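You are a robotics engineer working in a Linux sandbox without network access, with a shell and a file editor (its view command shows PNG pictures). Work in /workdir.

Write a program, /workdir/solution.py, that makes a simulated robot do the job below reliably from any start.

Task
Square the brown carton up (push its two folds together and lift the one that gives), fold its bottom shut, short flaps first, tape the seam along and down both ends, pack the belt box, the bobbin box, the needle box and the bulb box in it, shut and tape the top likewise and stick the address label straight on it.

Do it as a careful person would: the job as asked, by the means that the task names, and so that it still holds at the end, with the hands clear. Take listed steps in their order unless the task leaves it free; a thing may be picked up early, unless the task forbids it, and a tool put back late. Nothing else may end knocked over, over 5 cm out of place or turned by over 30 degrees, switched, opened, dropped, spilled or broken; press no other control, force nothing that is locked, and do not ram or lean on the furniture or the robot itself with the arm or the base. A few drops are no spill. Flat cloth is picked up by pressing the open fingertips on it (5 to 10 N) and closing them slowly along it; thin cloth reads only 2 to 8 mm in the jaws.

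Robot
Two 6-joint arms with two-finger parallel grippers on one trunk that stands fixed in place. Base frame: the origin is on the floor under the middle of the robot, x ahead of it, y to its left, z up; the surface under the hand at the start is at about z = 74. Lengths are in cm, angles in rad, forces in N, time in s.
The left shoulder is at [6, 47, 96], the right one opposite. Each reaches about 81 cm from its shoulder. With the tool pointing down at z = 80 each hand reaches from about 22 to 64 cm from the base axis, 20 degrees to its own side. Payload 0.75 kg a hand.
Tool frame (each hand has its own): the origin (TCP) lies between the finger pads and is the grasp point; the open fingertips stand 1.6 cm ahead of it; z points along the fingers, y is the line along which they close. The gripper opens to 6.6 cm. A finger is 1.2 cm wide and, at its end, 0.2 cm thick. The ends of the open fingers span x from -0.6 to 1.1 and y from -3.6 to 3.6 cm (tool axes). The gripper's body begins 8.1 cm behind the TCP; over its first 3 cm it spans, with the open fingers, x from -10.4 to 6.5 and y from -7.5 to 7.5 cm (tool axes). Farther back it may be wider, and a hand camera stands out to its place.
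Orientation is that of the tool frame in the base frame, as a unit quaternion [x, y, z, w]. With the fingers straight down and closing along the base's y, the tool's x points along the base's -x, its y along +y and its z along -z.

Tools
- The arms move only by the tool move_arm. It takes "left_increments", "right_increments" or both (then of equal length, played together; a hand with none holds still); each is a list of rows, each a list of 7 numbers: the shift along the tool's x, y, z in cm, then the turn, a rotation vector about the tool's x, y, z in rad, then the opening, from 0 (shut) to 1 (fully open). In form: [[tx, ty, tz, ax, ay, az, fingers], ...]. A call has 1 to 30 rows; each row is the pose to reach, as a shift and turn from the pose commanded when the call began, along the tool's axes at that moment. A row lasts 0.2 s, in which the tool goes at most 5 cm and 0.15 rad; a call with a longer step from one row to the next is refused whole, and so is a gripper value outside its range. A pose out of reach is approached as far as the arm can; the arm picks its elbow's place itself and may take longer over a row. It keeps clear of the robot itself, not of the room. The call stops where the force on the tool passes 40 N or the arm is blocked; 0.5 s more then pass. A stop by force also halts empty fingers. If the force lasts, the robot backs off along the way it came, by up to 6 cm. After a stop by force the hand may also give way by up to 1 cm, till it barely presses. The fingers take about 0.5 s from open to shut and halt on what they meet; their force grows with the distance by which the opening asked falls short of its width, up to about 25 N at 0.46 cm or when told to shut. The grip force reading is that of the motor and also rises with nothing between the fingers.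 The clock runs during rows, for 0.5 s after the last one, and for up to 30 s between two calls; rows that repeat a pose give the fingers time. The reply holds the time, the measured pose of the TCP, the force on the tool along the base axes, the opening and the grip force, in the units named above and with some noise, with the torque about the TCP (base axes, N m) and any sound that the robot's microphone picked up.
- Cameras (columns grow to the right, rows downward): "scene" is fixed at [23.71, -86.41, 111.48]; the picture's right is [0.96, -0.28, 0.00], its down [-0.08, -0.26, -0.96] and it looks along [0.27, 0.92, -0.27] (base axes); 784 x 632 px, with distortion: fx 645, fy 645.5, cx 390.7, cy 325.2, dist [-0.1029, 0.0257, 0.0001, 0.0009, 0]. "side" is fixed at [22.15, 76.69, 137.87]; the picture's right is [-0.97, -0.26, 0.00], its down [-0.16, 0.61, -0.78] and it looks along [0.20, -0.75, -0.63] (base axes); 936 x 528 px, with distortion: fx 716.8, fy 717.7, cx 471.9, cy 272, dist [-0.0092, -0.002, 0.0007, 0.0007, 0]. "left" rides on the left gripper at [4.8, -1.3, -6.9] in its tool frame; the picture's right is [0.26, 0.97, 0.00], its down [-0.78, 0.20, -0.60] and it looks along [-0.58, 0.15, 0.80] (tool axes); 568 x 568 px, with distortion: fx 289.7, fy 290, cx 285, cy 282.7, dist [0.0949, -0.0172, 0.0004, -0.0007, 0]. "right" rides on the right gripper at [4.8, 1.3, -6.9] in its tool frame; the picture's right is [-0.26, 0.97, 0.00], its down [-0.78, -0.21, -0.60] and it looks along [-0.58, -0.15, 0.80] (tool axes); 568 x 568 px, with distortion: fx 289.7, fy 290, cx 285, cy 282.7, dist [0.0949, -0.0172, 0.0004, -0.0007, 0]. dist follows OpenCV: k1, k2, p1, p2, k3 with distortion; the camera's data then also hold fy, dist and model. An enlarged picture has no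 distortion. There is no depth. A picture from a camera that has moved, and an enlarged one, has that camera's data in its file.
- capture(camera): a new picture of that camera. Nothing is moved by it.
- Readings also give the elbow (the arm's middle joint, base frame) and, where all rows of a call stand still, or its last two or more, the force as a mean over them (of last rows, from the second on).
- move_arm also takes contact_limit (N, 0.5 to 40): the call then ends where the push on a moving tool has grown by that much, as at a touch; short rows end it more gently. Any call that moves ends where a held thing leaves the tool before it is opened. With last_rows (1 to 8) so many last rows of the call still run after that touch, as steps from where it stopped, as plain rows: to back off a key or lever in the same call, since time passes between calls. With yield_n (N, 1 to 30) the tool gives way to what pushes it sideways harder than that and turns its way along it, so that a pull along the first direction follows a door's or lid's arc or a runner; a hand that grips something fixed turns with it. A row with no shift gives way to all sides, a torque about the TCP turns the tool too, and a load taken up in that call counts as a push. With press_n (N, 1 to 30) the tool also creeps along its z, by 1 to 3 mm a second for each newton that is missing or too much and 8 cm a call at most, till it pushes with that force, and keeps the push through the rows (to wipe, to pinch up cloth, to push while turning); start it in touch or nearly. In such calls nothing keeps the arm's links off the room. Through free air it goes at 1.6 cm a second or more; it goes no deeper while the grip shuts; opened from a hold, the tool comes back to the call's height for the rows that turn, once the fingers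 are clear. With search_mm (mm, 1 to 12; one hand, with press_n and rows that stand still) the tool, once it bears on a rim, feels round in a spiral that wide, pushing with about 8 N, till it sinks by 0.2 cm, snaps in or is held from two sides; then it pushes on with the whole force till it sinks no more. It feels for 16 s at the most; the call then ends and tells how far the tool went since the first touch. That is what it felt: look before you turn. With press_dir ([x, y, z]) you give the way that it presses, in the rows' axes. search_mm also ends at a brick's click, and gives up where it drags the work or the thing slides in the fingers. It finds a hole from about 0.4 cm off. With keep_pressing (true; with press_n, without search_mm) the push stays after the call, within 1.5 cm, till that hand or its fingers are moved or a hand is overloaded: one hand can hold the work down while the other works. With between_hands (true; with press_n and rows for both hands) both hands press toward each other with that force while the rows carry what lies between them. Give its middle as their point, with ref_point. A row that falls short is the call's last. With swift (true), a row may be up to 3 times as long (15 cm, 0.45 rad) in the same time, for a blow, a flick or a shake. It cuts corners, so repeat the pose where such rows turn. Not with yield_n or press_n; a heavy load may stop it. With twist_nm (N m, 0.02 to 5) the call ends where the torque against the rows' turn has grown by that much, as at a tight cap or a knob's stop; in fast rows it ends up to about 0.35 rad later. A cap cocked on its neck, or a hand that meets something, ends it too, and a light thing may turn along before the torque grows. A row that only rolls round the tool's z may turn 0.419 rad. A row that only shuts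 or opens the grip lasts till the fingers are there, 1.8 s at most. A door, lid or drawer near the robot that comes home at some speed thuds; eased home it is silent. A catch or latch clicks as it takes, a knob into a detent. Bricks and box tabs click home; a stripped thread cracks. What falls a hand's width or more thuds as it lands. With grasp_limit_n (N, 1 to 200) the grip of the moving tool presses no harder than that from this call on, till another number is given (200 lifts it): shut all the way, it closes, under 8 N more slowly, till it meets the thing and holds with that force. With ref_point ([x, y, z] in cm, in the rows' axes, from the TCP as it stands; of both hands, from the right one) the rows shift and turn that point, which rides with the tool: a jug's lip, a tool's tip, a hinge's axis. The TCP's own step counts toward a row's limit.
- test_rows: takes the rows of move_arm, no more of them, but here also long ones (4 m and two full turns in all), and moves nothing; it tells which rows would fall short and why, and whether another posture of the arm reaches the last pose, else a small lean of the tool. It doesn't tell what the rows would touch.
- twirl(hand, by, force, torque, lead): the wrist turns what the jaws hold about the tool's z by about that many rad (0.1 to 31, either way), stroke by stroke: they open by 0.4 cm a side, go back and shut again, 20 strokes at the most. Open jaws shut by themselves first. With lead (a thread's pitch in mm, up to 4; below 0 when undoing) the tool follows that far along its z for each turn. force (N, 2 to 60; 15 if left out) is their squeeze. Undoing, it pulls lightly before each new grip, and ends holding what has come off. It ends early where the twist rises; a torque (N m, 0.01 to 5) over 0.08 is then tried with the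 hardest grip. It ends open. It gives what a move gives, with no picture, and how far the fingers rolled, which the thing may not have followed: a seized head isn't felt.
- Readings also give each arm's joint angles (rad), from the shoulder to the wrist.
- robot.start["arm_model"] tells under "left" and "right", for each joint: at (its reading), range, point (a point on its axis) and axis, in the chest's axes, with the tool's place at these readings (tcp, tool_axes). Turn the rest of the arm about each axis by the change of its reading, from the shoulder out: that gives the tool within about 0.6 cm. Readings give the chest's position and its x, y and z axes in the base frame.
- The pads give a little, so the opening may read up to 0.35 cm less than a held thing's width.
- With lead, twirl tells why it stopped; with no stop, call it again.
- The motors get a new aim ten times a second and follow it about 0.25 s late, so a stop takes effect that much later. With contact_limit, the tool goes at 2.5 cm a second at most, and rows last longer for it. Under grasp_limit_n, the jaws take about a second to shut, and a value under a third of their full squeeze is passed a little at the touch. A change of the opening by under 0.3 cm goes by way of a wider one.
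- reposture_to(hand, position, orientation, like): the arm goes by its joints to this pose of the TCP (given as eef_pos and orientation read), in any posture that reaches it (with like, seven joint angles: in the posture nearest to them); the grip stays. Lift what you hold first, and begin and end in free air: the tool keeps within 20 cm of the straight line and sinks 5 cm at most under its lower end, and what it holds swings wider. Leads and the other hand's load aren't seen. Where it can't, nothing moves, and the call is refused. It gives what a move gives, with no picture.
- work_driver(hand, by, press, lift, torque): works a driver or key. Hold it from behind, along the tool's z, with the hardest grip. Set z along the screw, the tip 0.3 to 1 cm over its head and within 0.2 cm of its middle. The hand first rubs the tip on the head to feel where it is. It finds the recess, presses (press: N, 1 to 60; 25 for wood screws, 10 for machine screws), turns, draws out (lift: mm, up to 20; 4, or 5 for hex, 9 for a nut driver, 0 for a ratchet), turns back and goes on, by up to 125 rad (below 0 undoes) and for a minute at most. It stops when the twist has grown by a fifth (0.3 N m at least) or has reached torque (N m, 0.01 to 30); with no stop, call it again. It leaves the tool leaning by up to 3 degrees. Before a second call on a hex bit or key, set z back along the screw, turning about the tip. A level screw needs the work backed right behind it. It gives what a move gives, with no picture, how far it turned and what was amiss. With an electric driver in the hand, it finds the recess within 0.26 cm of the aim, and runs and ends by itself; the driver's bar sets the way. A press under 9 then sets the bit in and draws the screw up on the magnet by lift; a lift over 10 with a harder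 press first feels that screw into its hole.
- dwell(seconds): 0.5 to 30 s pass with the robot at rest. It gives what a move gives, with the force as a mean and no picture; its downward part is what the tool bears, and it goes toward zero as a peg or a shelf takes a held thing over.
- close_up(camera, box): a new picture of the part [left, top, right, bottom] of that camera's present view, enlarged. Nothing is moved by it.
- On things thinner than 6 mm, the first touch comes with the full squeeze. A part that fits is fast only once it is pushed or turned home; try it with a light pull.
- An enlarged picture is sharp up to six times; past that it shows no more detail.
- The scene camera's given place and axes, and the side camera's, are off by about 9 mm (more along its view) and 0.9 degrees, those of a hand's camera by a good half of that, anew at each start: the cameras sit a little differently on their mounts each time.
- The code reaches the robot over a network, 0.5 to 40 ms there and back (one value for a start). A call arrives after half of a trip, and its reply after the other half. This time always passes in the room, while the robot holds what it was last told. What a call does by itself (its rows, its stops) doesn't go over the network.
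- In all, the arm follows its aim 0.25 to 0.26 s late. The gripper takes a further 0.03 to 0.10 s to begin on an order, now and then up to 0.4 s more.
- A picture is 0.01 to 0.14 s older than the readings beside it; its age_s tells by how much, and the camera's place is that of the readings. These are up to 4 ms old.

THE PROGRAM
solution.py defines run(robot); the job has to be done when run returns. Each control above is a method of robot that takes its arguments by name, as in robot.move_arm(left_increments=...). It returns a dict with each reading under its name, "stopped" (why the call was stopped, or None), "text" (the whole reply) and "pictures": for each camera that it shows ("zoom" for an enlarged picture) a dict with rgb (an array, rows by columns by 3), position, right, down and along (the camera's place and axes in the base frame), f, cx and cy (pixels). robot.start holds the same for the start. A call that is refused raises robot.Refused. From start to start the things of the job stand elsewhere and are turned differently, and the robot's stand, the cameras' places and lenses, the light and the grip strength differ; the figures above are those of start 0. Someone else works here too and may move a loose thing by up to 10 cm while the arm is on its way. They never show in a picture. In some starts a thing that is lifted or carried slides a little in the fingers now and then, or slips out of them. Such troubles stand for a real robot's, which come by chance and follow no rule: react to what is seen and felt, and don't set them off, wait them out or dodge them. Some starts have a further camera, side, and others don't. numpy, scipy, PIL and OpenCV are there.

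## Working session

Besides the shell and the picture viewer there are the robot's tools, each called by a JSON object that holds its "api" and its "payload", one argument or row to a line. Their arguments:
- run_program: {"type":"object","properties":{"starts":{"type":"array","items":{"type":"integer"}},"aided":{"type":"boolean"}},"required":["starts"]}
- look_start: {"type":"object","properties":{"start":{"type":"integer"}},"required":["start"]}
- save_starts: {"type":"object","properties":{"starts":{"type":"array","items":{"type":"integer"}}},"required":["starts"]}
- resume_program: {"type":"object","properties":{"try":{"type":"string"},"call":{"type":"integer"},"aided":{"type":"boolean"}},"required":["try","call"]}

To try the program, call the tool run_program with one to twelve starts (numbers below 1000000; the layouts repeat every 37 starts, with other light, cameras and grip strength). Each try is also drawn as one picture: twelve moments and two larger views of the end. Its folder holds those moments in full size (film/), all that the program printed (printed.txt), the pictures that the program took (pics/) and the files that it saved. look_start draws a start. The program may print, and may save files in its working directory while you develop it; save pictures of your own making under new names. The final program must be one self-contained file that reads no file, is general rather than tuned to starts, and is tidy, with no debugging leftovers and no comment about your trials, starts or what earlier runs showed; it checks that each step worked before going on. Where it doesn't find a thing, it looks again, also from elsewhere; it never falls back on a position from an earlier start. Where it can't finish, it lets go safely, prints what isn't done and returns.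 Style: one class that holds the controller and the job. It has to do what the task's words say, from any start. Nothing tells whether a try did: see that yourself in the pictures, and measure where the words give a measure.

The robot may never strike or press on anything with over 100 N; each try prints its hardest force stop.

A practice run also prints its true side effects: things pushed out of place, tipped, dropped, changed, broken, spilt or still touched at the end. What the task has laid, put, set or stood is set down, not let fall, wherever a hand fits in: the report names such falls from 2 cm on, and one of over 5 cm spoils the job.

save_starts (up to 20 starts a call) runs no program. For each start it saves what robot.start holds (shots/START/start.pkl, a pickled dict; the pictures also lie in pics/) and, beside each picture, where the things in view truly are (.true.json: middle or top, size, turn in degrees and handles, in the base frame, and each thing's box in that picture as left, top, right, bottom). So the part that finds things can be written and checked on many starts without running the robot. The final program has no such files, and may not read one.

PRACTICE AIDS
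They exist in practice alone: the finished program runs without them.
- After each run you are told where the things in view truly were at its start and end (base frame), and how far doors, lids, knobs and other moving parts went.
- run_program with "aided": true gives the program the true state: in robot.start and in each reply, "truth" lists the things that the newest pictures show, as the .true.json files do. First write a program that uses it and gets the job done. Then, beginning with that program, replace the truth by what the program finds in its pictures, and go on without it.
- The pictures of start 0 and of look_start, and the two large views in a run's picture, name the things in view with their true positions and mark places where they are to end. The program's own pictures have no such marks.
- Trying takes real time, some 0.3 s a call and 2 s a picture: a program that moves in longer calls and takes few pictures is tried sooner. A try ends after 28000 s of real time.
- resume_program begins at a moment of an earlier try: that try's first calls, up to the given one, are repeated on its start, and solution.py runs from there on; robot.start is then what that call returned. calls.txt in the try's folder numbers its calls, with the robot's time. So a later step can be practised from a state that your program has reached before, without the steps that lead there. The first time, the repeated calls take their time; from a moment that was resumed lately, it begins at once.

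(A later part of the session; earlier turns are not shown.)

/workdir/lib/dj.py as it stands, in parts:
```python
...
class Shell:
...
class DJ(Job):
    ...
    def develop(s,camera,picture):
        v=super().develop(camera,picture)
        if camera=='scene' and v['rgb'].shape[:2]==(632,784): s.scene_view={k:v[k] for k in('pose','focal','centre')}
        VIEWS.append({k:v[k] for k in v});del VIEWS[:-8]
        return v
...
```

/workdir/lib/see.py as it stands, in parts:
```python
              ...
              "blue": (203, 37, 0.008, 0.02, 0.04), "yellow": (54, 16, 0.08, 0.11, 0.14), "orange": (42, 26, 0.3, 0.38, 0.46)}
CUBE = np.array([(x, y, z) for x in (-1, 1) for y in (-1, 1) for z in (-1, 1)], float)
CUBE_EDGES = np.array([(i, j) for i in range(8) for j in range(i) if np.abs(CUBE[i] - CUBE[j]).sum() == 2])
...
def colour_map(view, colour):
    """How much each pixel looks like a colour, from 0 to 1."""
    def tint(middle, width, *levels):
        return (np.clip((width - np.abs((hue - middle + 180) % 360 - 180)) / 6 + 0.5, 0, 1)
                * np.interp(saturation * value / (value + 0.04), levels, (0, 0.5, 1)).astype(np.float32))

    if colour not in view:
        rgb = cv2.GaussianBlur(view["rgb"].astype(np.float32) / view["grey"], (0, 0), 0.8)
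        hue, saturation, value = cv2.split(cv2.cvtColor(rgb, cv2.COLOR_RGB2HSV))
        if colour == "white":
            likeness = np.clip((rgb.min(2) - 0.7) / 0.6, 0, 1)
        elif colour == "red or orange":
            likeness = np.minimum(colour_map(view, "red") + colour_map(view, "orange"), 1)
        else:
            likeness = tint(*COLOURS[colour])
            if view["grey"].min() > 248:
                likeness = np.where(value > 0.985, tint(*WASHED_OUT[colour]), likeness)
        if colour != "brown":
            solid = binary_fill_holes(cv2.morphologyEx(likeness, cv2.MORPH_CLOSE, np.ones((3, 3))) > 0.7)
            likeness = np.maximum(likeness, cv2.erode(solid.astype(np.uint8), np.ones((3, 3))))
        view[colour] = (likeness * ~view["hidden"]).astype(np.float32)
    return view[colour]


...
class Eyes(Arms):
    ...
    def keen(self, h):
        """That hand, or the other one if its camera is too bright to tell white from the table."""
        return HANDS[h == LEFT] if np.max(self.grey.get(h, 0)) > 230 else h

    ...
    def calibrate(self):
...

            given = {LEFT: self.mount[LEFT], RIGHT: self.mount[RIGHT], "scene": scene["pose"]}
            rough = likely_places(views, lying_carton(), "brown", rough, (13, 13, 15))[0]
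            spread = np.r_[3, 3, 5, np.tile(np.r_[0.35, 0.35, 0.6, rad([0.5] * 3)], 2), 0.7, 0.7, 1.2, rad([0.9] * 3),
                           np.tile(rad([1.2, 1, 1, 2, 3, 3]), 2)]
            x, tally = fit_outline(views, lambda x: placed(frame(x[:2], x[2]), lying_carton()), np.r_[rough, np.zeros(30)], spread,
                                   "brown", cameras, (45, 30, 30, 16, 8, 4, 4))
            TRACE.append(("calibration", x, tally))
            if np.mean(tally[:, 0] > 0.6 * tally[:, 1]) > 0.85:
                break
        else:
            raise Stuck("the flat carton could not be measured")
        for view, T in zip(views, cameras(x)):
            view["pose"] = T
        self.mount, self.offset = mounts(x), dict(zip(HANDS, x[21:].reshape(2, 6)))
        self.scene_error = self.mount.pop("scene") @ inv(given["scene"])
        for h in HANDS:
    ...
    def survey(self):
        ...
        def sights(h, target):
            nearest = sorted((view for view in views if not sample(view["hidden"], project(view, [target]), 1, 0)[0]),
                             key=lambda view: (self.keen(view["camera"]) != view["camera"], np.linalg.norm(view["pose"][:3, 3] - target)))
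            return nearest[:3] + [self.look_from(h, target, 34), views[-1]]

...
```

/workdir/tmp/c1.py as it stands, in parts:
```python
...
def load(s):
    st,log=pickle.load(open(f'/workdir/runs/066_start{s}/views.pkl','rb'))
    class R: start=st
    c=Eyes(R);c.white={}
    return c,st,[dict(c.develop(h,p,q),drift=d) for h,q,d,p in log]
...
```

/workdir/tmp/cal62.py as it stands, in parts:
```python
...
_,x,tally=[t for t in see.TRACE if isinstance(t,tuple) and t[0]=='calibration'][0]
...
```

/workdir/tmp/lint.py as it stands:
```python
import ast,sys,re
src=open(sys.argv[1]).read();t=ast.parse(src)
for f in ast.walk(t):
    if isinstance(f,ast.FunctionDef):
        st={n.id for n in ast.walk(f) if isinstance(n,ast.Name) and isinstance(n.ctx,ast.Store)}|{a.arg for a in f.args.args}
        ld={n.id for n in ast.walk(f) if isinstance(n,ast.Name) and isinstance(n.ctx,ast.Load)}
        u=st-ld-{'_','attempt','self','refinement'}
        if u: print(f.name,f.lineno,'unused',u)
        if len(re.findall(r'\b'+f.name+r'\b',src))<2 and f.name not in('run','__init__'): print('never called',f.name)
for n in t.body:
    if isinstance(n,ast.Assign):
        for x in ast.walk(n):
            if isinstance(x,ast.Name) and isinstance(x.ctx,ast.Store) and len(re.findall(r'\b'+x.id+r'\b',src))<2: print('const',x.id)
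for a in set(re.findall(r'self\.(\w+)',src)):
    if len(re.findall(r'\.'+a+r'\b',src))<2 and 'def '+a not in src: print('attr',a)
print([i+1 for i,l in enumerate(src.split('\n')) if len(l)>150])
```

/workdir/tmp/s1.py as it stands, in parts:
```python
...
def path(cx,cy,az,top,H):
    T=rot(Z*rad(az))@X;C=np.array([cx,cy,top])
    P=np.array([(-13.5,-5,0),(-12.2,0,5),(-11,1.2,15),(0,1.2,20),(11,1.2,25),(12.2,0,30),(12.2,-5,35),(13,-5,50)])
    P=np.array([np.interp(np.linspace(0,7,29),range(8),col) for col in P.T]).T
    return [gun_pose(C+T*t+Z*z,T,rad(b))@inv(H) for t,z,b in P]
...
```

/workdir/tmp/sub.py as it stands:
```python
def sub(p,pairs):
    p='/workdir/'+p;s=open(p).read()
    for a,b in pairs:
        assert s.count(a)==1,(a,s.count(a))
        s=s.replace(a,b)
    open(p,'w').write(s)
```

```bash
cd /workdir && sed -n 720,1140p lib/job.py
```

```text
    def wall_angle(self, K, height):
        """The angle that points the gun as squarely at the near end as the hand has room for; the jaws are then twisted least."""
        ways = {angle: [K @ gun_at(WALL - depth, height, angle) @ BRACED @ inv(self.held) for depth in (0, 2)] for angle in range(78, 55, -2)}
        return self.best(ways, lambda angle: self.rate(RIGHT, ways[angle], ("arm", "carton")), enough=0.7)[0]

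    def tape(self):
        """Rolls the tape up the far end, along the seam and down the near end, and cuts it; a hard push would buckle the gun in the jaws."""
        K = self.carton()
        G = K @ gun_at(-15, 2.5, -10)
        self.travel(RIGHT, self.within_reach(RIGHT, G @ inv(self.held), apply(G, ROLLER)), pace=0.6, margin=1)
        self.sight_gun()
        self.tape_far_end(K @ pose(-Y * 0.2))
        self.tape_seam(K @ pose(-Y * 0.2))
        self.tape_near_end(K @ pose(-Y * 1.1))
        self.cut(K @ pose(-Y * 0.6))
        self.move(left=shift(self.goal(LEFT), Z * 7))

    def tape_far_end(self, K):
        start = [(-15.5, 0, -15), (-15, -5, -18)]
        stroke = [(-WALL, height, -18, force) for height, force in ((-5, 2), (-5, 6.5), (-0.7, 6.5), (0.5, 4))]
        self.poise(K, *start)
        self.lay(K, (1, 1), stroke, [(-WALL, 0.5, -18), *start])
        if "rip" not in self.heard:
            raise Stuck("the tape does not take on the far end")
        self.roll(K, (-WALL, 1, -18), (-WALL - 0.3, ROLLER_RADIUS + 1.5, -10))

    def tape_seam(self, K):
        """Feels for the top with the roller and tapes its first part; the left hand then steps aside for the rest."""
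        def stretch(T, rips, force, *steps):
            return self.lay(T, (rips, rips), [(along, top, angle, 0, force) for along, angle in steps],
                            [(along, top + 1.8, angle) for along, angle in steps[::-1]])

        top = ROLLER_RADIUS
        self.poise(K, (-9.8, top + 1.5, 0))
        felt = shift(K, Z * np.clip(self.roll(K, (-9.8, top, 0, 0, 5))[2], -1, 0.7))
        self.say("top felt at", felt[2, 3] - K[2, 3])
        felt = stretch(felt, 2, 6.8, (-9.8, 0), (-2.5, 6))
        self.move(left=shift(self.goal(LEFT), Z * 7))
        self.travel(LEFT, beside_seam(K, 3), opening=0, margin=1)
        self.move(left=self.push(LEFT, beside_seam(K), -12 * Z), speed=5)
        felt = stretch(felt, 3, 6.3, (-2.5, 6), (2, 12), (10.3, 15))
        self.expect_flaps(90, 90)
        self.roll(felt, (11.8, top, 36, 0, 5.5), (WALL, top + 0.3, 48))

    def tape_near_end(self, K):
        down = [(height, self.wall_angle(K, height)) for height in (-0.6, -2.3, -4, -5.6)]
        self.say("angles", down)
        self.poise(K, (WALL + 1.5, ROLLER_RADIUS + 0.7, 55), (WALL + 1.5, *down[0]), sway=BRACED)
        self.lay(K, (2, 1), [(WALL, *down[0], -3.5), *[(WALL, *step, -4.4) for step in down[1:]]], [(WALL + 1.5, *down[i]) for i in (-1, 0)], BRACED)

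    def cut(self, K):
        """Tips the gun back and draws it away from the near end till the tape is heard to snap."""
        self.heard = []
        self.roll(K, (WALL, -5.6, 62), (WALL, -6, 50), (WALL + 2, -6.5, 30), (18, -5, 22), speed=6)
        for at in ((19, 1, 15), (19, 5, 10), (22, 5, 10)):
            if "snap" not in self.heard:
                self.roll(K, at, speed=6)
        self.mark("cut")

    def lowering_way(self, G):
        """The way that sets the gun's head down and lowers the handle, which swings back in the jaws, till the gun lies at G."""
        R, pad = (G @ GUN_GRIP)[:3, :3], np.array([0, 0, 1.0])
        sag = np.arcsin(-(R @ self.held[:3, 0])[2])
        grips = [apply(turn_about(G, apply(G, GUN_NOSE), G[:3, 1] * a) @ inv(self.held), pad) for a in np.linspace(sag, 0, 6)]
        arc = [pose(np.maximum(p - R @ pad, [-99, -99, TABLE + TIP + 0.6]), R) for p in grips]
        return [shift(arc[0], Z * 4), *arc, shift(arc[-1], Z * 10)]

    def return_gun(self):
        """Puts the gun back as near to its place as the arm can."""
        if not self.has_gun():
            return
        places = [self.gun_home @ T for T in nearby([-1, 0, 0], (-1.5, 0, 1.5), (-1.5, 0, 1.5), np.arange(-15, 16, 3))]
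        G = self.best(places, lambda G: self.rate(RIGHT, self.lowering_way(G), ("arm", "gun", "table"), opening=0.8, load=NO_LOAD), enough=0.3)[0]
        way = self.lowering_way(G)
        self.travel(RIGHT, way[0], pace=0.6, margin=1)
        self.settle(RIGHT)
        self.mark("over its place")
        self.move(right=way[1:-1], speed=5, hold=1)
        self.mark("laid")
        self.release(right=0.8)
        self.gun_out = False
        self.move(right=way[-1])
        self.find_gun([self.look(RIGHT)], np.r_[G[:2, 3], heading(G)], (6, 6, 20))

    def check_tape(self):
        """Looks at both ends and along the seam: everywhere the colour must differ from that of the board beside it."""
        def blueness(view, F, along, across):
            uv = project(view, apply(F, np.array(grid(along + np.linspace(-0.5, 0.5, 5), across, (0,)))[:, :3]))
            red, _, blue = view["rgb"][tuple(uv[sample(view["hidden"], uv, 1, 0) == 0].round().astype(int).T[::-1])].T
            return np.median(blue / (red + 1.0)) if len(red) > 10 else np.nan

        self.park(LEFT)
        K = self.find_standing()
        faces = [(h, K @ pose([OWN[h] * END, 0, TOP - 2.7], axes(X * OWN[h], Y)), (-1.3, 1.3)) for h in (RIGHT, LEFT)]
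        for h, F, bare in faces + [(LEFT, K @ pose(Z * TOP), np.linspace(-9.7, 9.7, 7))]:
            views = []
            while len(bare):
                if len(views) == 3:
                    self.say("bare", h, F[2, 2].round(), np.array(bare))
                    raise Stuck("a stretch of the seam is bare")
                views.append(self.look_from(h, apply(F, [np.mean(bare), 0, 0]), 29, views, F[:3, 2]))
                bare = [spot for spot in bare if not abs(blueness(views[-1], F, spot, np.linspace(-1.3, 1.3, 6))
                                                         - blueness(views[-1], F, spot, np.r_[-6:-3.9:0.5, 4:6.1:0.5])) > 0.08]

    # ---- turning over and packing

    def carrying_way(self, K, goal):
        """The poses of the carton's middle on its way just over the table, each with the angle by which it has turned over."""
        start, end = (shift(T, Z * (CLASP - T[2, 3])) for T in (K, goal))
        return [(T, 0) for T in (start, *(shift(blend(start, end, s), Z * 1.8) for s in np.linspace(0, 1, 5)), shift(end, -Z * 0.3))]

    def turning_way(self, K, goal, height, sense, lag=0):
        """The like from upside down to upright."""
        start, end = (shift(T, Z * (CLASP - T[2, 3])) for T in (K, goal))
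        high = frame([np.clip(goal[0, 3], 35.5, 40), goal[1, 3]], 180, height)
        steps = ([(start, 0)] + [(blend(shift(start, Z * 3), high, s), 0) for s in (0, 0.33, 0.67)] + [(high, a) for a in range(0, 180, 15)]
                 + [(T, 180 + lag) for T in (high, blend(high, shift(end, Z * 3), 0.5), shift(end, Z * 3), shift(end, -Z * 0.3))])
        return [(T @ pose(np.zeros(3), rot(Y * rad(a * sense))), a) for T, a in steps]

    def clasp_slant(self, h, steps, slants=(0, 12, 24, 34)):
        """The slant at which a hand has most room from beside a long wall to it and along with the carton, and that room."""
        def way(slant):
            return [on_wall(h, T, a, slant, gap) for (T, a), gap in [(steps[0], 2.5), *((step, 0) for step in steps), (steps[-1], 2.5)]]

        return self.best(slants, lambda slant: self.rate(h, way(slant), ("arm", "carton"), opening=float(h == LEFT)), enough=1.2)

    def clasped_parts(self):
        return placed(pose(Z * (self.level - CLASP)), standing_carton(90, self.upper, self.feet))

    def clasp_ratings(self, steps):
        """How to rate an option for which steps(option) gives the clasped carton's poses."""
        parts = self.clasped_parts()
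        return (*[lambda option, h=h: self.clasp_slant(h, steps(option))[1] for h in HANDS],
                lambda option: min(self.room_for(placed(T, parts)) for T, _ in steps(option)[1:]) - 0.5)

    def clasp(self, steps):
        """Takes the carton between the open left and the shut right fingers; steps(K) gives its way from K on."""
        def choose(h, K):
            way = steps(K)
            slant, room = self.clasp_slant(h, way)
            return [inv(K) @ on_wall(h, *way[0], slant, 2.5)], room

        K = self.line_up(self.carton(), choose, self.find_standing, {LEFT: 1.0, RIGHT: 0.0})[0]
        way = steps(K)
        self.slants = {h: self.clasp_slant(h, way)[0] for h in HANDS}
        for force in (0, 8):
            self.bear(way[:1], force)
        self.mark("clasped")
        return K, way

    def bear(self, steps, force):
        """Leads the clasped carton on, with the hands pressing toward each other."""
        self.move(**{h: [self.push(h, on_wall(h, T, a, self.slants[h]), T[:3, 1] * OWN[h] * force) for T, a in steps] for h in HANDS}, hold=1)

    def unclasp(self, way, goal):
        for force in (7, 0):
            self.bear(way[-1:], force)
        self.mark("down")
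        self.move(**{h: [shift(on_wall(h, *way[-1], self.slants[h], 2.5), Z * z) for z in (0, 3)] for h in HANDS})
        self.find_standing(goal)

    def carry(self, goal):
        """Moves the carton when its short flaps cannot be pinched any more."""
        way = self.clasp(lambda K: self.carrying_way(K, goal))[1]
        self.bear(way[1:-1], 14 if self.feet else 9)
        self.unclasp(way, goal)

    def packing_place(self, places=None):
        """Where the left hand can reach both the boxes and the inside of the upright carton, and its room there."""
        places = places or [shift(T, Z * UPRIGHT) for T in nearby([36, -2, 185], np.arange(-6, 5, 2), np.arange(-10, 11, 2), np.arange(-20, 31, 10))]
        spread, grips = standing_carton(90, (0, SPREAD), 90), {name: self.box_grips(name) for name in BOXES}
        goal, room = self.best(places, lambda K: self.room_for(placed(K, spread)) - 0.5,
                               *[lambda K, name=name: self.box_ways(name, K, grips[name], spread)[1] + 0.55 for name in BOXES],
                               *[lambda K, h=h: min(self.slide_way(h, K, K)[1], self.spread_way(h, K)[1]) for h in HANDS], enough=1.0)
        self.say("pack at", goal[:2, 3], heading(goal), room)
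        return goal, room

    def sight_turn(self, T):
        """By how many degrees the clasped carton is turned past the pose T."""
        view, parts = self.look("scene"), self.clasped_parts()
        fits = [fit_outline([view], lambda x: placed(T @ pose(x[:3], rot(rad(x[3:]))), parts), [0, 0, 0, 0, angle, 0], [1, 1, 1, 4, 20, 4], "brown")
                for angle in (0, -30, 30, -60, 60)]
        return max(fits, key=lambda fit: fit[1][0] @ [2, -1])[0][4]

    def turn_over(self):
        """Brings the carton to where the hands have room, lifts it between them and turns it upright."""
        ends = [self.packing_place()[0], *(frame(xy, 180, UPRIGHT) for xy in ((36, -2), (37, -6), (37, 2)))]
        turns = [(end, height, sense) for end in ends for height in (91, 94) for sense in (1, -1)]

        def plan(K):
            return self.best(turns, *self.clasp_ratings(lambda turn: self.turning_way(K, *turn)), enough=0.9)

        K = self.carton()
        if plan(K)[1] < 0.7:
            places = nearby([36.5, -6, 168], np.arange(-3, 4, 1.5), np.arange(-6, 7, 3), np.arange(-16, 17, 8))
            self.carry(self.best([shift(T, Z * self.level) for T in places], *self.clasp_ratings(lambda T: self.carrying_way(K, T)),
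                                 lambda T: plan(T @ frame((0, 0), -5))[1], enough=0.9)[0])
        K, way = self.clasp(lambda K: self.turning_way(K, *plan(K)[0]))
        goal, height, sense = plan(K)[0]
        self.say("turn", goal[:2, 3], height, sense, self.slants)
        self.bear(way[1:5], 9)
        self.bear(way[4:-3], 14)
        self.mark("turned")
        lag, upright = 0, way[-4][0]
        for attempt in range(2):
            behind = -sense * self.sight_turn(upright)
            self.say("behind", behind)
            if abs(behind) < 12:
                break
            ways = {more: self.turning_way(K, goal, height, sense, more) for more in lag + behind * np.array([1, 0.7, 0.4, 0])}
            lag = self.best(ways, lambda more: self.clasp_slant(LEFT, ways[more][-4:], [self.slants[LEFT]])[1], enough=0.3)[0]
            way = ways[lag]
            self.bear(way[-4:-3], 14)
            self.mark("caught up")
        self.bear(way[-3:-1], 14)
        self.level, self.feet, self.upper = UPRIGHT, 90, (0, 0)
        self.unclasp(way, goal)

    def spread_way(self, h, K):
        steps = [(25, 4), (25, 0), (0, 0), (-25, 0), (-50, 0), (-75, 0), (-45, 0), (-15, 0), (-10, 6)]
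        ways = [[tip(apply(flap(LONG, -OWN[h], angle), [0, -0.5, 5.5]) + Z * z, lean(90 * OWN[h] + turn, pitch)) for angle, z in steps]
                for pitch in (55, 62) for turn in (0, 15, -15)]
        return self.pick_way(h, K, ways, ignore=("arm", "carton"), opening=0)

    def spread_flaps(self):
        """Moves the carton to where it can be packed, and bends both long flaps outward to make room for the hand."""
        goal, room = self.packing_place()
        if self.packing_place([self.carton()])[1] < room - 0.5:
            self.slide(goal)
        for attempt in range(3):
            K, ways = self.line_up(self.carton(), self.spread_way, self.find_standing, {LEFT: 0.7, RIGHT: 0.7})
            ways = {h: list(K @ np.array(way)) for h, way in ways.items()}
            self.move(**{h: ways[h][0] for h in HANDS}, grip={LEFT: 0, RIGHT: 0}, hold=1)
            self.move(**{h: ways[h][1:6] for h in HANDS}, hold=10)
            self.mark("spread")
            self.move(**{h: ways[h][6:] for h in HANDS})
            self.expect_flaps(0, SPREAD)
            self.park(RIGHT)
            self.move(grip={LEFT: 1.0})
            self.find_standing()
            if self.places["carton"][[5, 7]].max() < SPREAD + 10:
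                return
        raise Stuck("the carton's flaps do not stay spread")

    def box_grips(self, name):
        """The grips that have room at a box, each with its way down to it."""
        height, x = BOXES[name][1][2], self.places[name]
        B = frame(x[:2], x[2], TRAY_FLOOR + height / 2)
        grips = [tip([offset, 0, height / 2 - 1.25], lean(0, pitch)) for offset in (0, 0.8, 1.6, -0.8) for pitch in (76, 70, 64, 83, 90)]
        options = [(grip, [shift(B @ frame((0, 0), turn) @ grip, Z * z) for z in (6, 3, 0)]) for grip in grips for turn in (0, 180, 172, 188)]
        return [option for option in options if self.rate_pick(name, option[1], self.around(np.eye(4), {})) > -1.5]

    def rate_pick(self, name, way, solids):
        return self.rate(LEFT, way, ("arm", name), opening=(BOXES[name][1][1] + 1.6) / FULL_GAP, touch=("tray", "table"), solids=solids)

    def box_ways(self, name, K, grips, carton=None):
        """A grip, the way down to a box and the way down to its slot in the carton."""
        (width, height), (slot, floor) = BOXES[name][1][1:], SLOTS[name]
        solids = self.solids if carton is None else self.around(K, carton)
        seat = pose([slot, 0, floor + height / 2 - UPRIGHT], rot(-Y * rad(7) * np.sign(slot)) @ rot(Z * np.pi / 2))
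        options = ((grip, pick, [K @ shift(seat @ grip, [0, side, z]) for z in np.linspace(TABLE + 19.5 - floor, 0, 7)])
                   for side in (0, 0.6, 1.2) for grip, pick in grips)
        return self.best(options, lambda o: self.rate(LEFT, o[2], ("arm", *BOXES), opening=(width + 0.8) / FULL_GAP, solids=solids),
                         lambda o: self.rate_pick(name, o[1], solids), enough=0.8)

    def pack_box(self, name):
        length, width = BOXES[name][1][:2]

        def find():
            return self.find_box(name, self.glances(LEFT), self.places[name], (12, 12, 30))

        def choose(_, B):
            option, room = self.box_ways(name, self.carton(), self.box_grips(name))
            if option is None:
                raise Stuck("the hand has no room at it")
            return list(inv(B) @ np.array(option[1])), room

        self.line_up(find(), choose, find, {LEFT: 1.0})
        (grip, pick, place), room = self.box_ways(name, self.carton(), self.box_grips(name))
        self.say(name, "room", room, self.places[name])
        self.travel(LEFT, pick[0], margin=1)
        self.move(left=pick[1], grip={LEFT: min((width + 1.6) / FULL_GAP, 1)})
        self.creep(LEFT, blend(pick[1], pick[2], 0.6), pick[2])
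        self.move(grip={LEFT: 0}, hold=4, grasp_limit_n=14)
        self.mark("gripped", [LEFT])
        self.lift(name, width, left=pick[::-1])
        self.forget(name)
        self.load[LEFT] = np.c_[apply(inv(grip), np.outer((-1, 0, 1), X * (length - width) / 2)), np.full(3, width / 2 + 0.3)]
        self.move(left=pick[0])
        self.travel(LEFT, place[0], margin=1.5)
        self.confirm_carton()
        self.settle(LEFT)
        self.move(left=place[1:-1])
        self.creep(LEFT, blend(place[-2], place[-1], 0.6))
        self.move(left=self.push(LEFT, place[-1], -2 * Z), speed=3, hold=1)
        if self.gap(LEFT) < width - 0.8:
            raise Stuck("it slipped from the jaws")
        self.release(left=(width + 0.6) / FULL_GAP)
        self.move(left=place[-2::-1], speed=12)
        self.move(grip={LEFT: 1.0})
        self.boxes("up")

    def confirm_carton(self):
        """Looks from afar whether the carton still stands where it was measured."""
        K, place, solids = self.carton(), self.places["carton"], self.solids
        if span(K, self.find_standing(hands=(RIGHT,)), 2, 0.14) > 1:
            raise Stuck("the carton has been moved")
        self.places["carton"], self.solids = place, solids

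    def check_box(self, name):
        """Looks for a box's colour inside the carton."""
        K, views = self.find_standing(), [self.look(LEFT)]
        while (colour_map(views[-1], BOXES[name][0]) * silhouette(views[-1], [apply(K, CUBE * [*HALF, HINGE[SHORT]])])).sum() < 700:
            if len(views) == 3:
                raise Stuck("it is not there")
            views.append(self.look_from(LEFT, K[:3, 3], 24, views))

    # ---- the label

    def peel_way(self, L, grip, solids=None):
        """From before the label's overhang to it, and up and back with it."""
        ways = [[label_at(BITE - LABEL[0] / 2 + ahead, z, pitch) @ grip for ahead, z in ((-4, 1), (-2.2, 0), (0, 0), (0, 0.8), (-1.5, 3), (-4, 11))]
                for pitch in (32, 38, 26, 44)]
        return self.pick_way(RIGHT, L, ways, 1.0, touch=("feeder",), opening=0.5, solids=solids)

    def label_way(self, K, grip, solids=None):
        """The way that lands the label's free end on the carton first, and then draws the fingers out from under it."""
        free = LABEL[0] - BITE
        steps = [(LABEL[0] / 2 - free * np.cos(a), free * np.sin(a) + z) for a, z in zip(rad([43, 43, 36, 24, 12, 7]), (3, 0, 0, 0, 0, 0))]
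        ways = [[K @ LABEL_SPOT @ label_at(*step, pitch) @ grip for step in steps + [(-6, 1.8), (-8, 2.4), (-8, 6)]] for pitch in (32, 38, 44)]
        return self.pick_way(RIGHT, np.eye(4), ways, 1.0, touch=("carton",), opening=0.2, solids=solids, load=NO_LOAD)

    def label_grip(self, K, solids=None):
        """The grip on the label that leaves the hand most room at both the feeder and the carton, and that room."""
        L = frame(self.places["address label"][:2], self.places["address label"][2], LABEL_HEIGHT)
        grips = [tip([BITE - LABEL[0] / 2, 0, 0], lean(turn, 0, roll)) for turn in (0, 12, -12, 24, -24, 36, -36) for roll in (90, -90)]
        return self.best(grips, lambda grip: self.peel_way(L, grip, solids)[1], lambda grip: self.label_way(K, grip, solids)[1], enough=1.0)

    def look_for_white(self, target):
        """A picture by the right hand, or by the left one if that sees white better; the other hand keeps out of the way."""
        h = self.keen(RIGHT)
        self.park(HANDS[h == LEFT])
        return self.look_from(h, target)

    def take_label(self):
        """Pinches the label's overhang and draws it off the feeder."""
        x = self.places["address label"]
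        above = self.look_for_white([*x[:2], LABEL_HEIGHT])
        L = self.find_label([above, self.look("scene")], x, (12, 12, 30))
        self.park(LEFT)
        grip = self.label_grip(self.carton())[0]
        L, ways = self.line_up(L, lambda h, L: self.peel_way(L, grip),
                               lambda: self.find_label([self.look(RIGHT), above], self.places["address label"], (12, 12, 30)), {RIGHT: 0.8})
        way = list(L @ np.array(ways[RIGHT]))
        self.say("label", self.places["address label"], grip[:3, 2])
        self.move(right=way[1], grip={RIGHT: 0.45}, speed=5)
        self.creep(RIGHT, blend(way[1], way[2], 0.6), way[2])
        self.move(right=way[3], grip={RIGHT: 0}, speed=1.5, hold=3, grasp_limit_n=200)
        self.mark("label pinched")
        self.move(right=way[4:], speed=4)
        self.held = inv(grip)
        self.load[RIGHT] = np.c_[apply(self.held, [(x, y, -1 - x / 4) for x in (-4, 0, 4.5) for y in (-2.8, 2.8)]), np.full(6, 1.5)]
        self.mark("label up")

    def sight_label(self):
        """Measures with the left camera how the label sits in the right jaws."""
        T, views = self.at(RIGHT) @ self.held, []
        for attempt in range(3):
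            views.append(self.look_from(LEFT, T[:3, 3], 26, views, T[:3, 2]))
            x, tally = fit_outline(views[-1:], lambda x: placed(T @ frame(x[:2], x[2]), hanging_label(x[3])), [0, 0, 0, 14], [0.7, 0.7, 6, 4],
                                   "white", reaches=(40, 24, 14, 8, 5, 4))
            self.say("label in hand", x, tally)
            if tally[0, 0] > max(0.65 * tally[0, 1], 20):
                self.held = self.held @ frame(x[:2], x[2])
                return
        if self.keen(LEFT) == LEFT:
            raise Stuck("the label is not in the jaws")

    def lay_label(self):
        """Lays the label on the carton's top, along the seam; the left hand holds the carton while the right one lets go."""
        self.travel(RIGHT, self.label_way(self.carton(), inv(self.held))[0][0], margin=1.5, pace=0.5)
        self.sight_label()
        K = self.find_standing()
        self.load[RIGHT] = NO_LOAD
        way = self.label_way(K, inv(self.held))[0]
        self.move(right=way[0], speed=4)
        self.settle(RIGHT)
        self.creep(RIGHT, *way[1:6])
        self.mark("label laid")
        pin = self.best([[beside_seam(K, z, along) for z in (3, 0)] for along in (-2, -5, 1, 3)],
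                        lambda way: self.rate(LEFT, way, ("carton",), opening=0))[0]
        self.travel(LEFT, pin[0], opening=0, margin=1)
        self.move(left=self.push(LEFT, pin[1], -12 * Z), speed=5)
        self.release(right=0.18)
        self.move(right=way[6:], speed=3)
        self.mark("label free")
        self.move(left=shift(pin[0], Z * 3))
        self.park(LEFT)

    def press_label(self):
        """Finds the label on the carton and presses it on all over, with the open and with the shut fingers."""
        spot = self.carton() @ LABEL_SPOT
        views = [self.look_for_white(spot[:3, 3]), self.look("scene")]
        x = self.find("address label", self.keen(RIGHT), lambda: placed(pose(Z * (spot[2, 3] - LABEL_HEIGHT)), LABEL_SHAPE), "white",
                      np.r_[spot[:2, 3], heading(spot)], (6, 6, 30), views)
        self.park(LEFT)
        spot = frame(x[:2], x[2], spot[2, 3])
        self.say("label off by", (inv(self.find_standing() @ LABEL_SPOT) @ spot)[:2, 3], heading(inv(self.carton() @ LABEL_SPOT) @ spot))
        rows = [[tip([along, 0, 1.2], lean(turn, pitch)) for along in np.linspace(-4.6, 4.6, 5)] for pitch in (65, 55, 75, 45) for turn in (0, 180)]
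        dabs = spot @ np.array(self.pick_way(RIGHT, spot, rows, touch=("carton",), opening=0.75)[0])
        self.travel(RIGHT, shift(dabs[0], Z * 2), opening=0.75, margin=1.5)
        for opening, row in ((0.75, dabs), (0, dabs[::-1])):
            self.move(grip={RIGHT: opening}, hold=2)
            self.move(right=[P for T in row for P in (T, *(self.push(RIGHT, shift(T, -Z * 1.2), -force * Z) for force in (9, 10)), T)], speed=5)
        self.move(right=shift(dabs[0], Z * 5))
        self.park(RIGHT)
        self.mark("label stuck")

    def say(self, *words):
        print(*words)
```

```bash
cd /workdir && python - <<'E'
import sys; sys.path.insert(0,'tmp')
from sub import sub
sub('lib/see.py',[
('''CUBE = np.array([(x, y, z)''','''DAZZLED, CLIPPED = 230, 248
CUBE = np.array([(x, y, z)'''),
('view["grey"].min() > 248','view["grey"].min() > CLIPPED'),
('np.max(self.grey.get(h, 0)) > 230','np.max(self.grey.get(h, 0)) > DAZZLED'),
('''            if np.mean(tally[:, 0] > 0.6 * tally[:, 1]) > 0.85:''','''            if np.mean(tally[:, 0] > tally[:, 1] * [0.3 if view["grey"].max() > DAZZLED else 0.6 for view in views]) > 0.85:'''),
('self.keen(view["camera"]) != view["camera"]','view["grey"].max() > DAZZLED'),
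])
E
python tmp/cal62.py runs/116_start62 | head -8; python tmp/cal62.py runs/116_start61 right=2.4 | head -8; python tmp/cal62.py runs/116_start61 scene=2.4 | head -12;  python tmp/cal62.py runs/116_start61 | head -12
```

```text
1.5901837348937988 {'scene': array([164., 165., 158.], dtype=float32), 'left': array([255., 254., 253.], dtype=float32), 'right': array([129. , 129.5, 124.5], dtype=float32)}
[[ 83 143  75 186  58  74  79  83 139 138 146 197 136  82  99 139 128  87 179  93 126]
 [127 172 102 197 100  87  81  83 181 165 146 197 136  95 105 156 128  87 179  93 126]]
carton [43.45 -5.91  8.36]
mounts [[ 0.28  0.08 -0.9  -0.55  0.62  0.43]
 [ 0.17 -0.18  0.88  0.64  0.2   0.19]
 [ 0.42  0.62 -0.19 -0.13 -0.58  0.02]]
offs [[ 0.38 -0.12 -0.15 -1.62  1.33 -0.98]
1.700247049331665 {'scene': array([172., 175., 173.], dtype=float32), 'left': array([191.5, 184. , 180.5], dtype=float32), 'right': array([255., 255., 255.], dtype=float32)}
[[128 171 146  82 128  96 122  89 227 190 149  47 109  82  44  39  38  57 126 148  82]
 [129 172 146  84 129  96 122  89 227 192 186  91 142  83 135  96 102  99 157 204  84]]
carton [42.74 -1.22  7.84]
mounts [[ 0.26  0.11  0.37 -0.53 -0.23 -0.3 ]
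 [-0.09  0.19  0.48  0.04 -0.21 -0.12]
 [-0.37 -0.02 -0.21  0.18 -1.65 -0.41]]
offs [[-1.24 -0.45  0.24  3.57  2.75  2.19]
FAILED
1.543283462524414 {'scene': array([255., 255., 255.], dtype=float32), 'left': array([191.5, 184. , 180.5], dtype=float32), 'right': array([156., 159., 154.], dtype=float32)}
[[ 72  79  87  51  78  62 102  70  69  61  57  62  79  46  83  45  81  54  71  63  37]
 [212 128 184  68 162  96 174 134 141 156  84 136 228 147 232  67 188  83 124 135  92]]
carton [ 44.17 -11.18   8.3 ]
mounts [[ 0.24  0.11  0.67 -0.23 -0.25 -0.33]
 [-0.17 -0.08  0.58  0.08 -0.01  0.04]
 [-0.33  0.12 -0.21 -0.29 -1.09  0.16]]
offs [[-1.19 -0.13 -0.05  3.6   2.61  2.61]
 [-0.13  0.26 -0.15  1.82  2.29  0.43]]
1.6993849277496338 {'scene': array([172., 175., 173.], dtype=float32), 'left': array([191.5, 184. , 180.5], dtype=float32), 'right': array([156., 159., 154.], dtype=float32)}
[[128 171 143  82 128  96 123  87 227 190 179  88 144  80 139 103 102 102 165 212  83]
 [129 172 143  83 129  96 123  87 227 192 180  90 145  80 139 103 103 102 167 212  85]]
carton [42.72 -1.23  7.82]
mounts [[ 0.26  0.12  0.37 -0.53 -0.23 -0.3 ]
 [-0.02  0.37  0.46  0.27 -0.29 -0.19]
 [-0.37 -0.02 -0.22  0.17 -1.66 -0.42]]
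offs [[-1.22 -0.45  0.24  3.57  2.75  2.19]
 [-0.68 -0.07  0.04  1.92  2.53  0.78]]
```

{"api": "save_starts", "payload": {
  "starts": [200,201,202,203,204,205,206,207,208,209,210,211,212,213,214,215,216,217,218,219]
}}

```text
shots/200: start.pkl, pics/000_scene.true.json, pics/000_right.true.json, pics/000_left.true.json, pics/000_side.true.json
shots/201: start.pkl, pics/000_scene.true.json, pics/000_right.true.json, pics/000_left.true.json, pics/000_side.true.json
shots/202: start.pkl, pics/000_scene.true.json, pics/000_right.true.json, pics/000_left.true.json, pics/000_side.true.json
shots/203: start.pkl, pics/000_scene.true.json, pics/000_right.true.json, pics/000_left.true.json, pics/000_side.true.json
shots/204: start.pkl, pics/000_scene.true.json, pics/000_right.true.json, pics/000_left.true.json, pics/000_side.true.json
shots/205: start.pkl, pics/000_scene.true.json, pics/000_right.true.json, pics/000_left.true.json, pics/000_side.true.json
shots/206: start.pkl, pics/000_scene.true.json, pics/000_right.true.json, pics/000_left.true.json, pics/000_side.true.json
shots/207: start.pkl, pics/000_scene.true.json, pics/000_right.true.json, pics/000_left.true.json, pics/000_side.true.json
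shots/208: start.pkl, pics/000_scene.true.json, pics/000_right.true.json, pics/000_left.true.json, pics/000_side.true.json
shots/209: start.pkl, pics/000_scene.true.json, pics/000_right.true.json, pics/000_left.true.json, pics/000_side.true.json
shots/210: start.pkl, pics/000_scene.true.json, pics/000_right.true.json, pics/000_left.true.json, pics/000_side.true.json
shots/211: start.pkl, pics/000_scene.true.json, pics/000_right.true.json, pics/000_left.true.json, pics/000_side.true.json
shots/212: start.pkl, pics/000_scene.true.json, pics/000_right.true.json, pics/000_left.true.json, pics/000_side.true.json
shots/213: start.pkl, pics/000_scene.true.json, pics/000_right.true.json, pics/000_left.true.json, pics/000_side.true.json
shots/214: start.pkl, pics/000_scene.true.json, pics/000_right.true.json, pics/000_left.true.json, pics/000_side.true.json
shots/215: start.pkl, pics/000_scene.true.json, pics/000_right.true.json, pics/000_left.true.json, pics/000_side.true.json
shots/216: start.pkl, pics/000_scene.true.json, pics/000_right.true.json, pics/000_left.true.json, pics/000_side.true.json
shots/217: start.pkl, pics/000_scene.true.json, pics/000_right.true.json, pics/000_left.true.json, pics/000_side.true.json
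shots/218: start.pkl, pics/000_scene.true.json, pics/000_right.true.json, pics/000_left.true.json, pics/000_side.true.json
shots/219: start.pkl, pics/000_scene.true.json, pics/000_right.true.json, pics/000_left.true.json, pics/000_side.true.json
```

```bash
cd /workdir && cat > tmp/greys.py <<'E'
import sys,pickle,glob; sys.path.insert(0,'/workdir/lib')
from dj import *
out=[]
for n in sys.argv[1:]:
    st=pickle.load(open(f'/workdir/shots/{n}/start.pkl','rb'));c=Eyes(Shell(st))
    for cam in('left','right','scene'): c.develop(cam,st['pictures'][cam])
    print(n,{k:v.round().astype(int).tolist() for k,v in c.grey.items()})
E
python tmp/greys.py $(seq 200 219); python build.py tmp/cand.py && python tmp/lint.py tmp/cand.py
```

```text
200 {'left': [174, 175, 167], 'right': [169, 176, 174], 'scene': [174, 171, 166]}
201 {'left': [164, 166, 159], 'right': [185, 181, 170], 'scene': [179, 180, 172]}
202 {'left': [180, 198, 202], 'right': [187, 193, 191], 'scene': [173, 176, 172]}
203 {'left': [161, 165, 160], 'right': [163, 167, 163], 'scene': [178, 182, 176]}
204 {'left': [183, 181, 175], 'right': [167, 160, 149], 'scene': [192, 193, 182]}
205 {'left': [162, 164, 158], 'right': [174, 175, 167], 'scene': [177, 182, 176]}
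206 {'left': [206, 208, 200], 'right': [221, 219, 209], 'scene': [191, 195, 190]}
207 {'left': [161, 168, 166], 'right': [204, 181, 166], 'scene': [192, 189, 180]}
208 {'left': [176, 176, 170], 'right': [172, 169, 158], 'scene': [191, 190, 183]}
209 {'left': [203, 201, 192], 'right': [193, 192, 187], 'scene': [174, 170, 162]}
210 {'left': [174, 171, 164], 'right': [179, 178, 170], 'scene': [168, 164, 154]}
211 {'left': [172, 175, 171], 'right': [205, 208, 202], 'scene': [175, 179, 178]}
212 {'left': [167, 170, 165], 'right': [194, 196, 189], 'scene': [186, 185, 177]}
213 {'left': [170, 175, 168], 'right': [176, 174, 162], 'scene': [170, 164, 150]}
214 {'left': [203, 206, 199], 'right': [135, 136, 137], 'scene': [162, 157, 147]}
215 {'left': [154, 160, 154], 'right': [186, 182, 173], 'scene': [185, 186, 180]}
216 {'left': [188, 193, 188], 'right': [160, 164, 163], 'scene': [186, 188, 183]}
217 {'left': [170, 179, 179], 'right': [174, 164, 153], 'scene': [178, 180, 176]}
218 {'left': [183, 181, 170], 'right': [159, 159, 154], 'scene': [176, 182, 179]}
219 {'left': [165, 162, 152], 'right': [175, 176, 172], 'scene': [178, 172, 158]}
1926 lines, widest 150
[]
```

```bash
cd /workdir && cp tmp/cand.py solution.py && cp tmp/cand.py built_v2.py && cp lib/see.py lib/see_v11.py && cp lib/job.py lib/job_v11.py
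```

```text
(no output)
```

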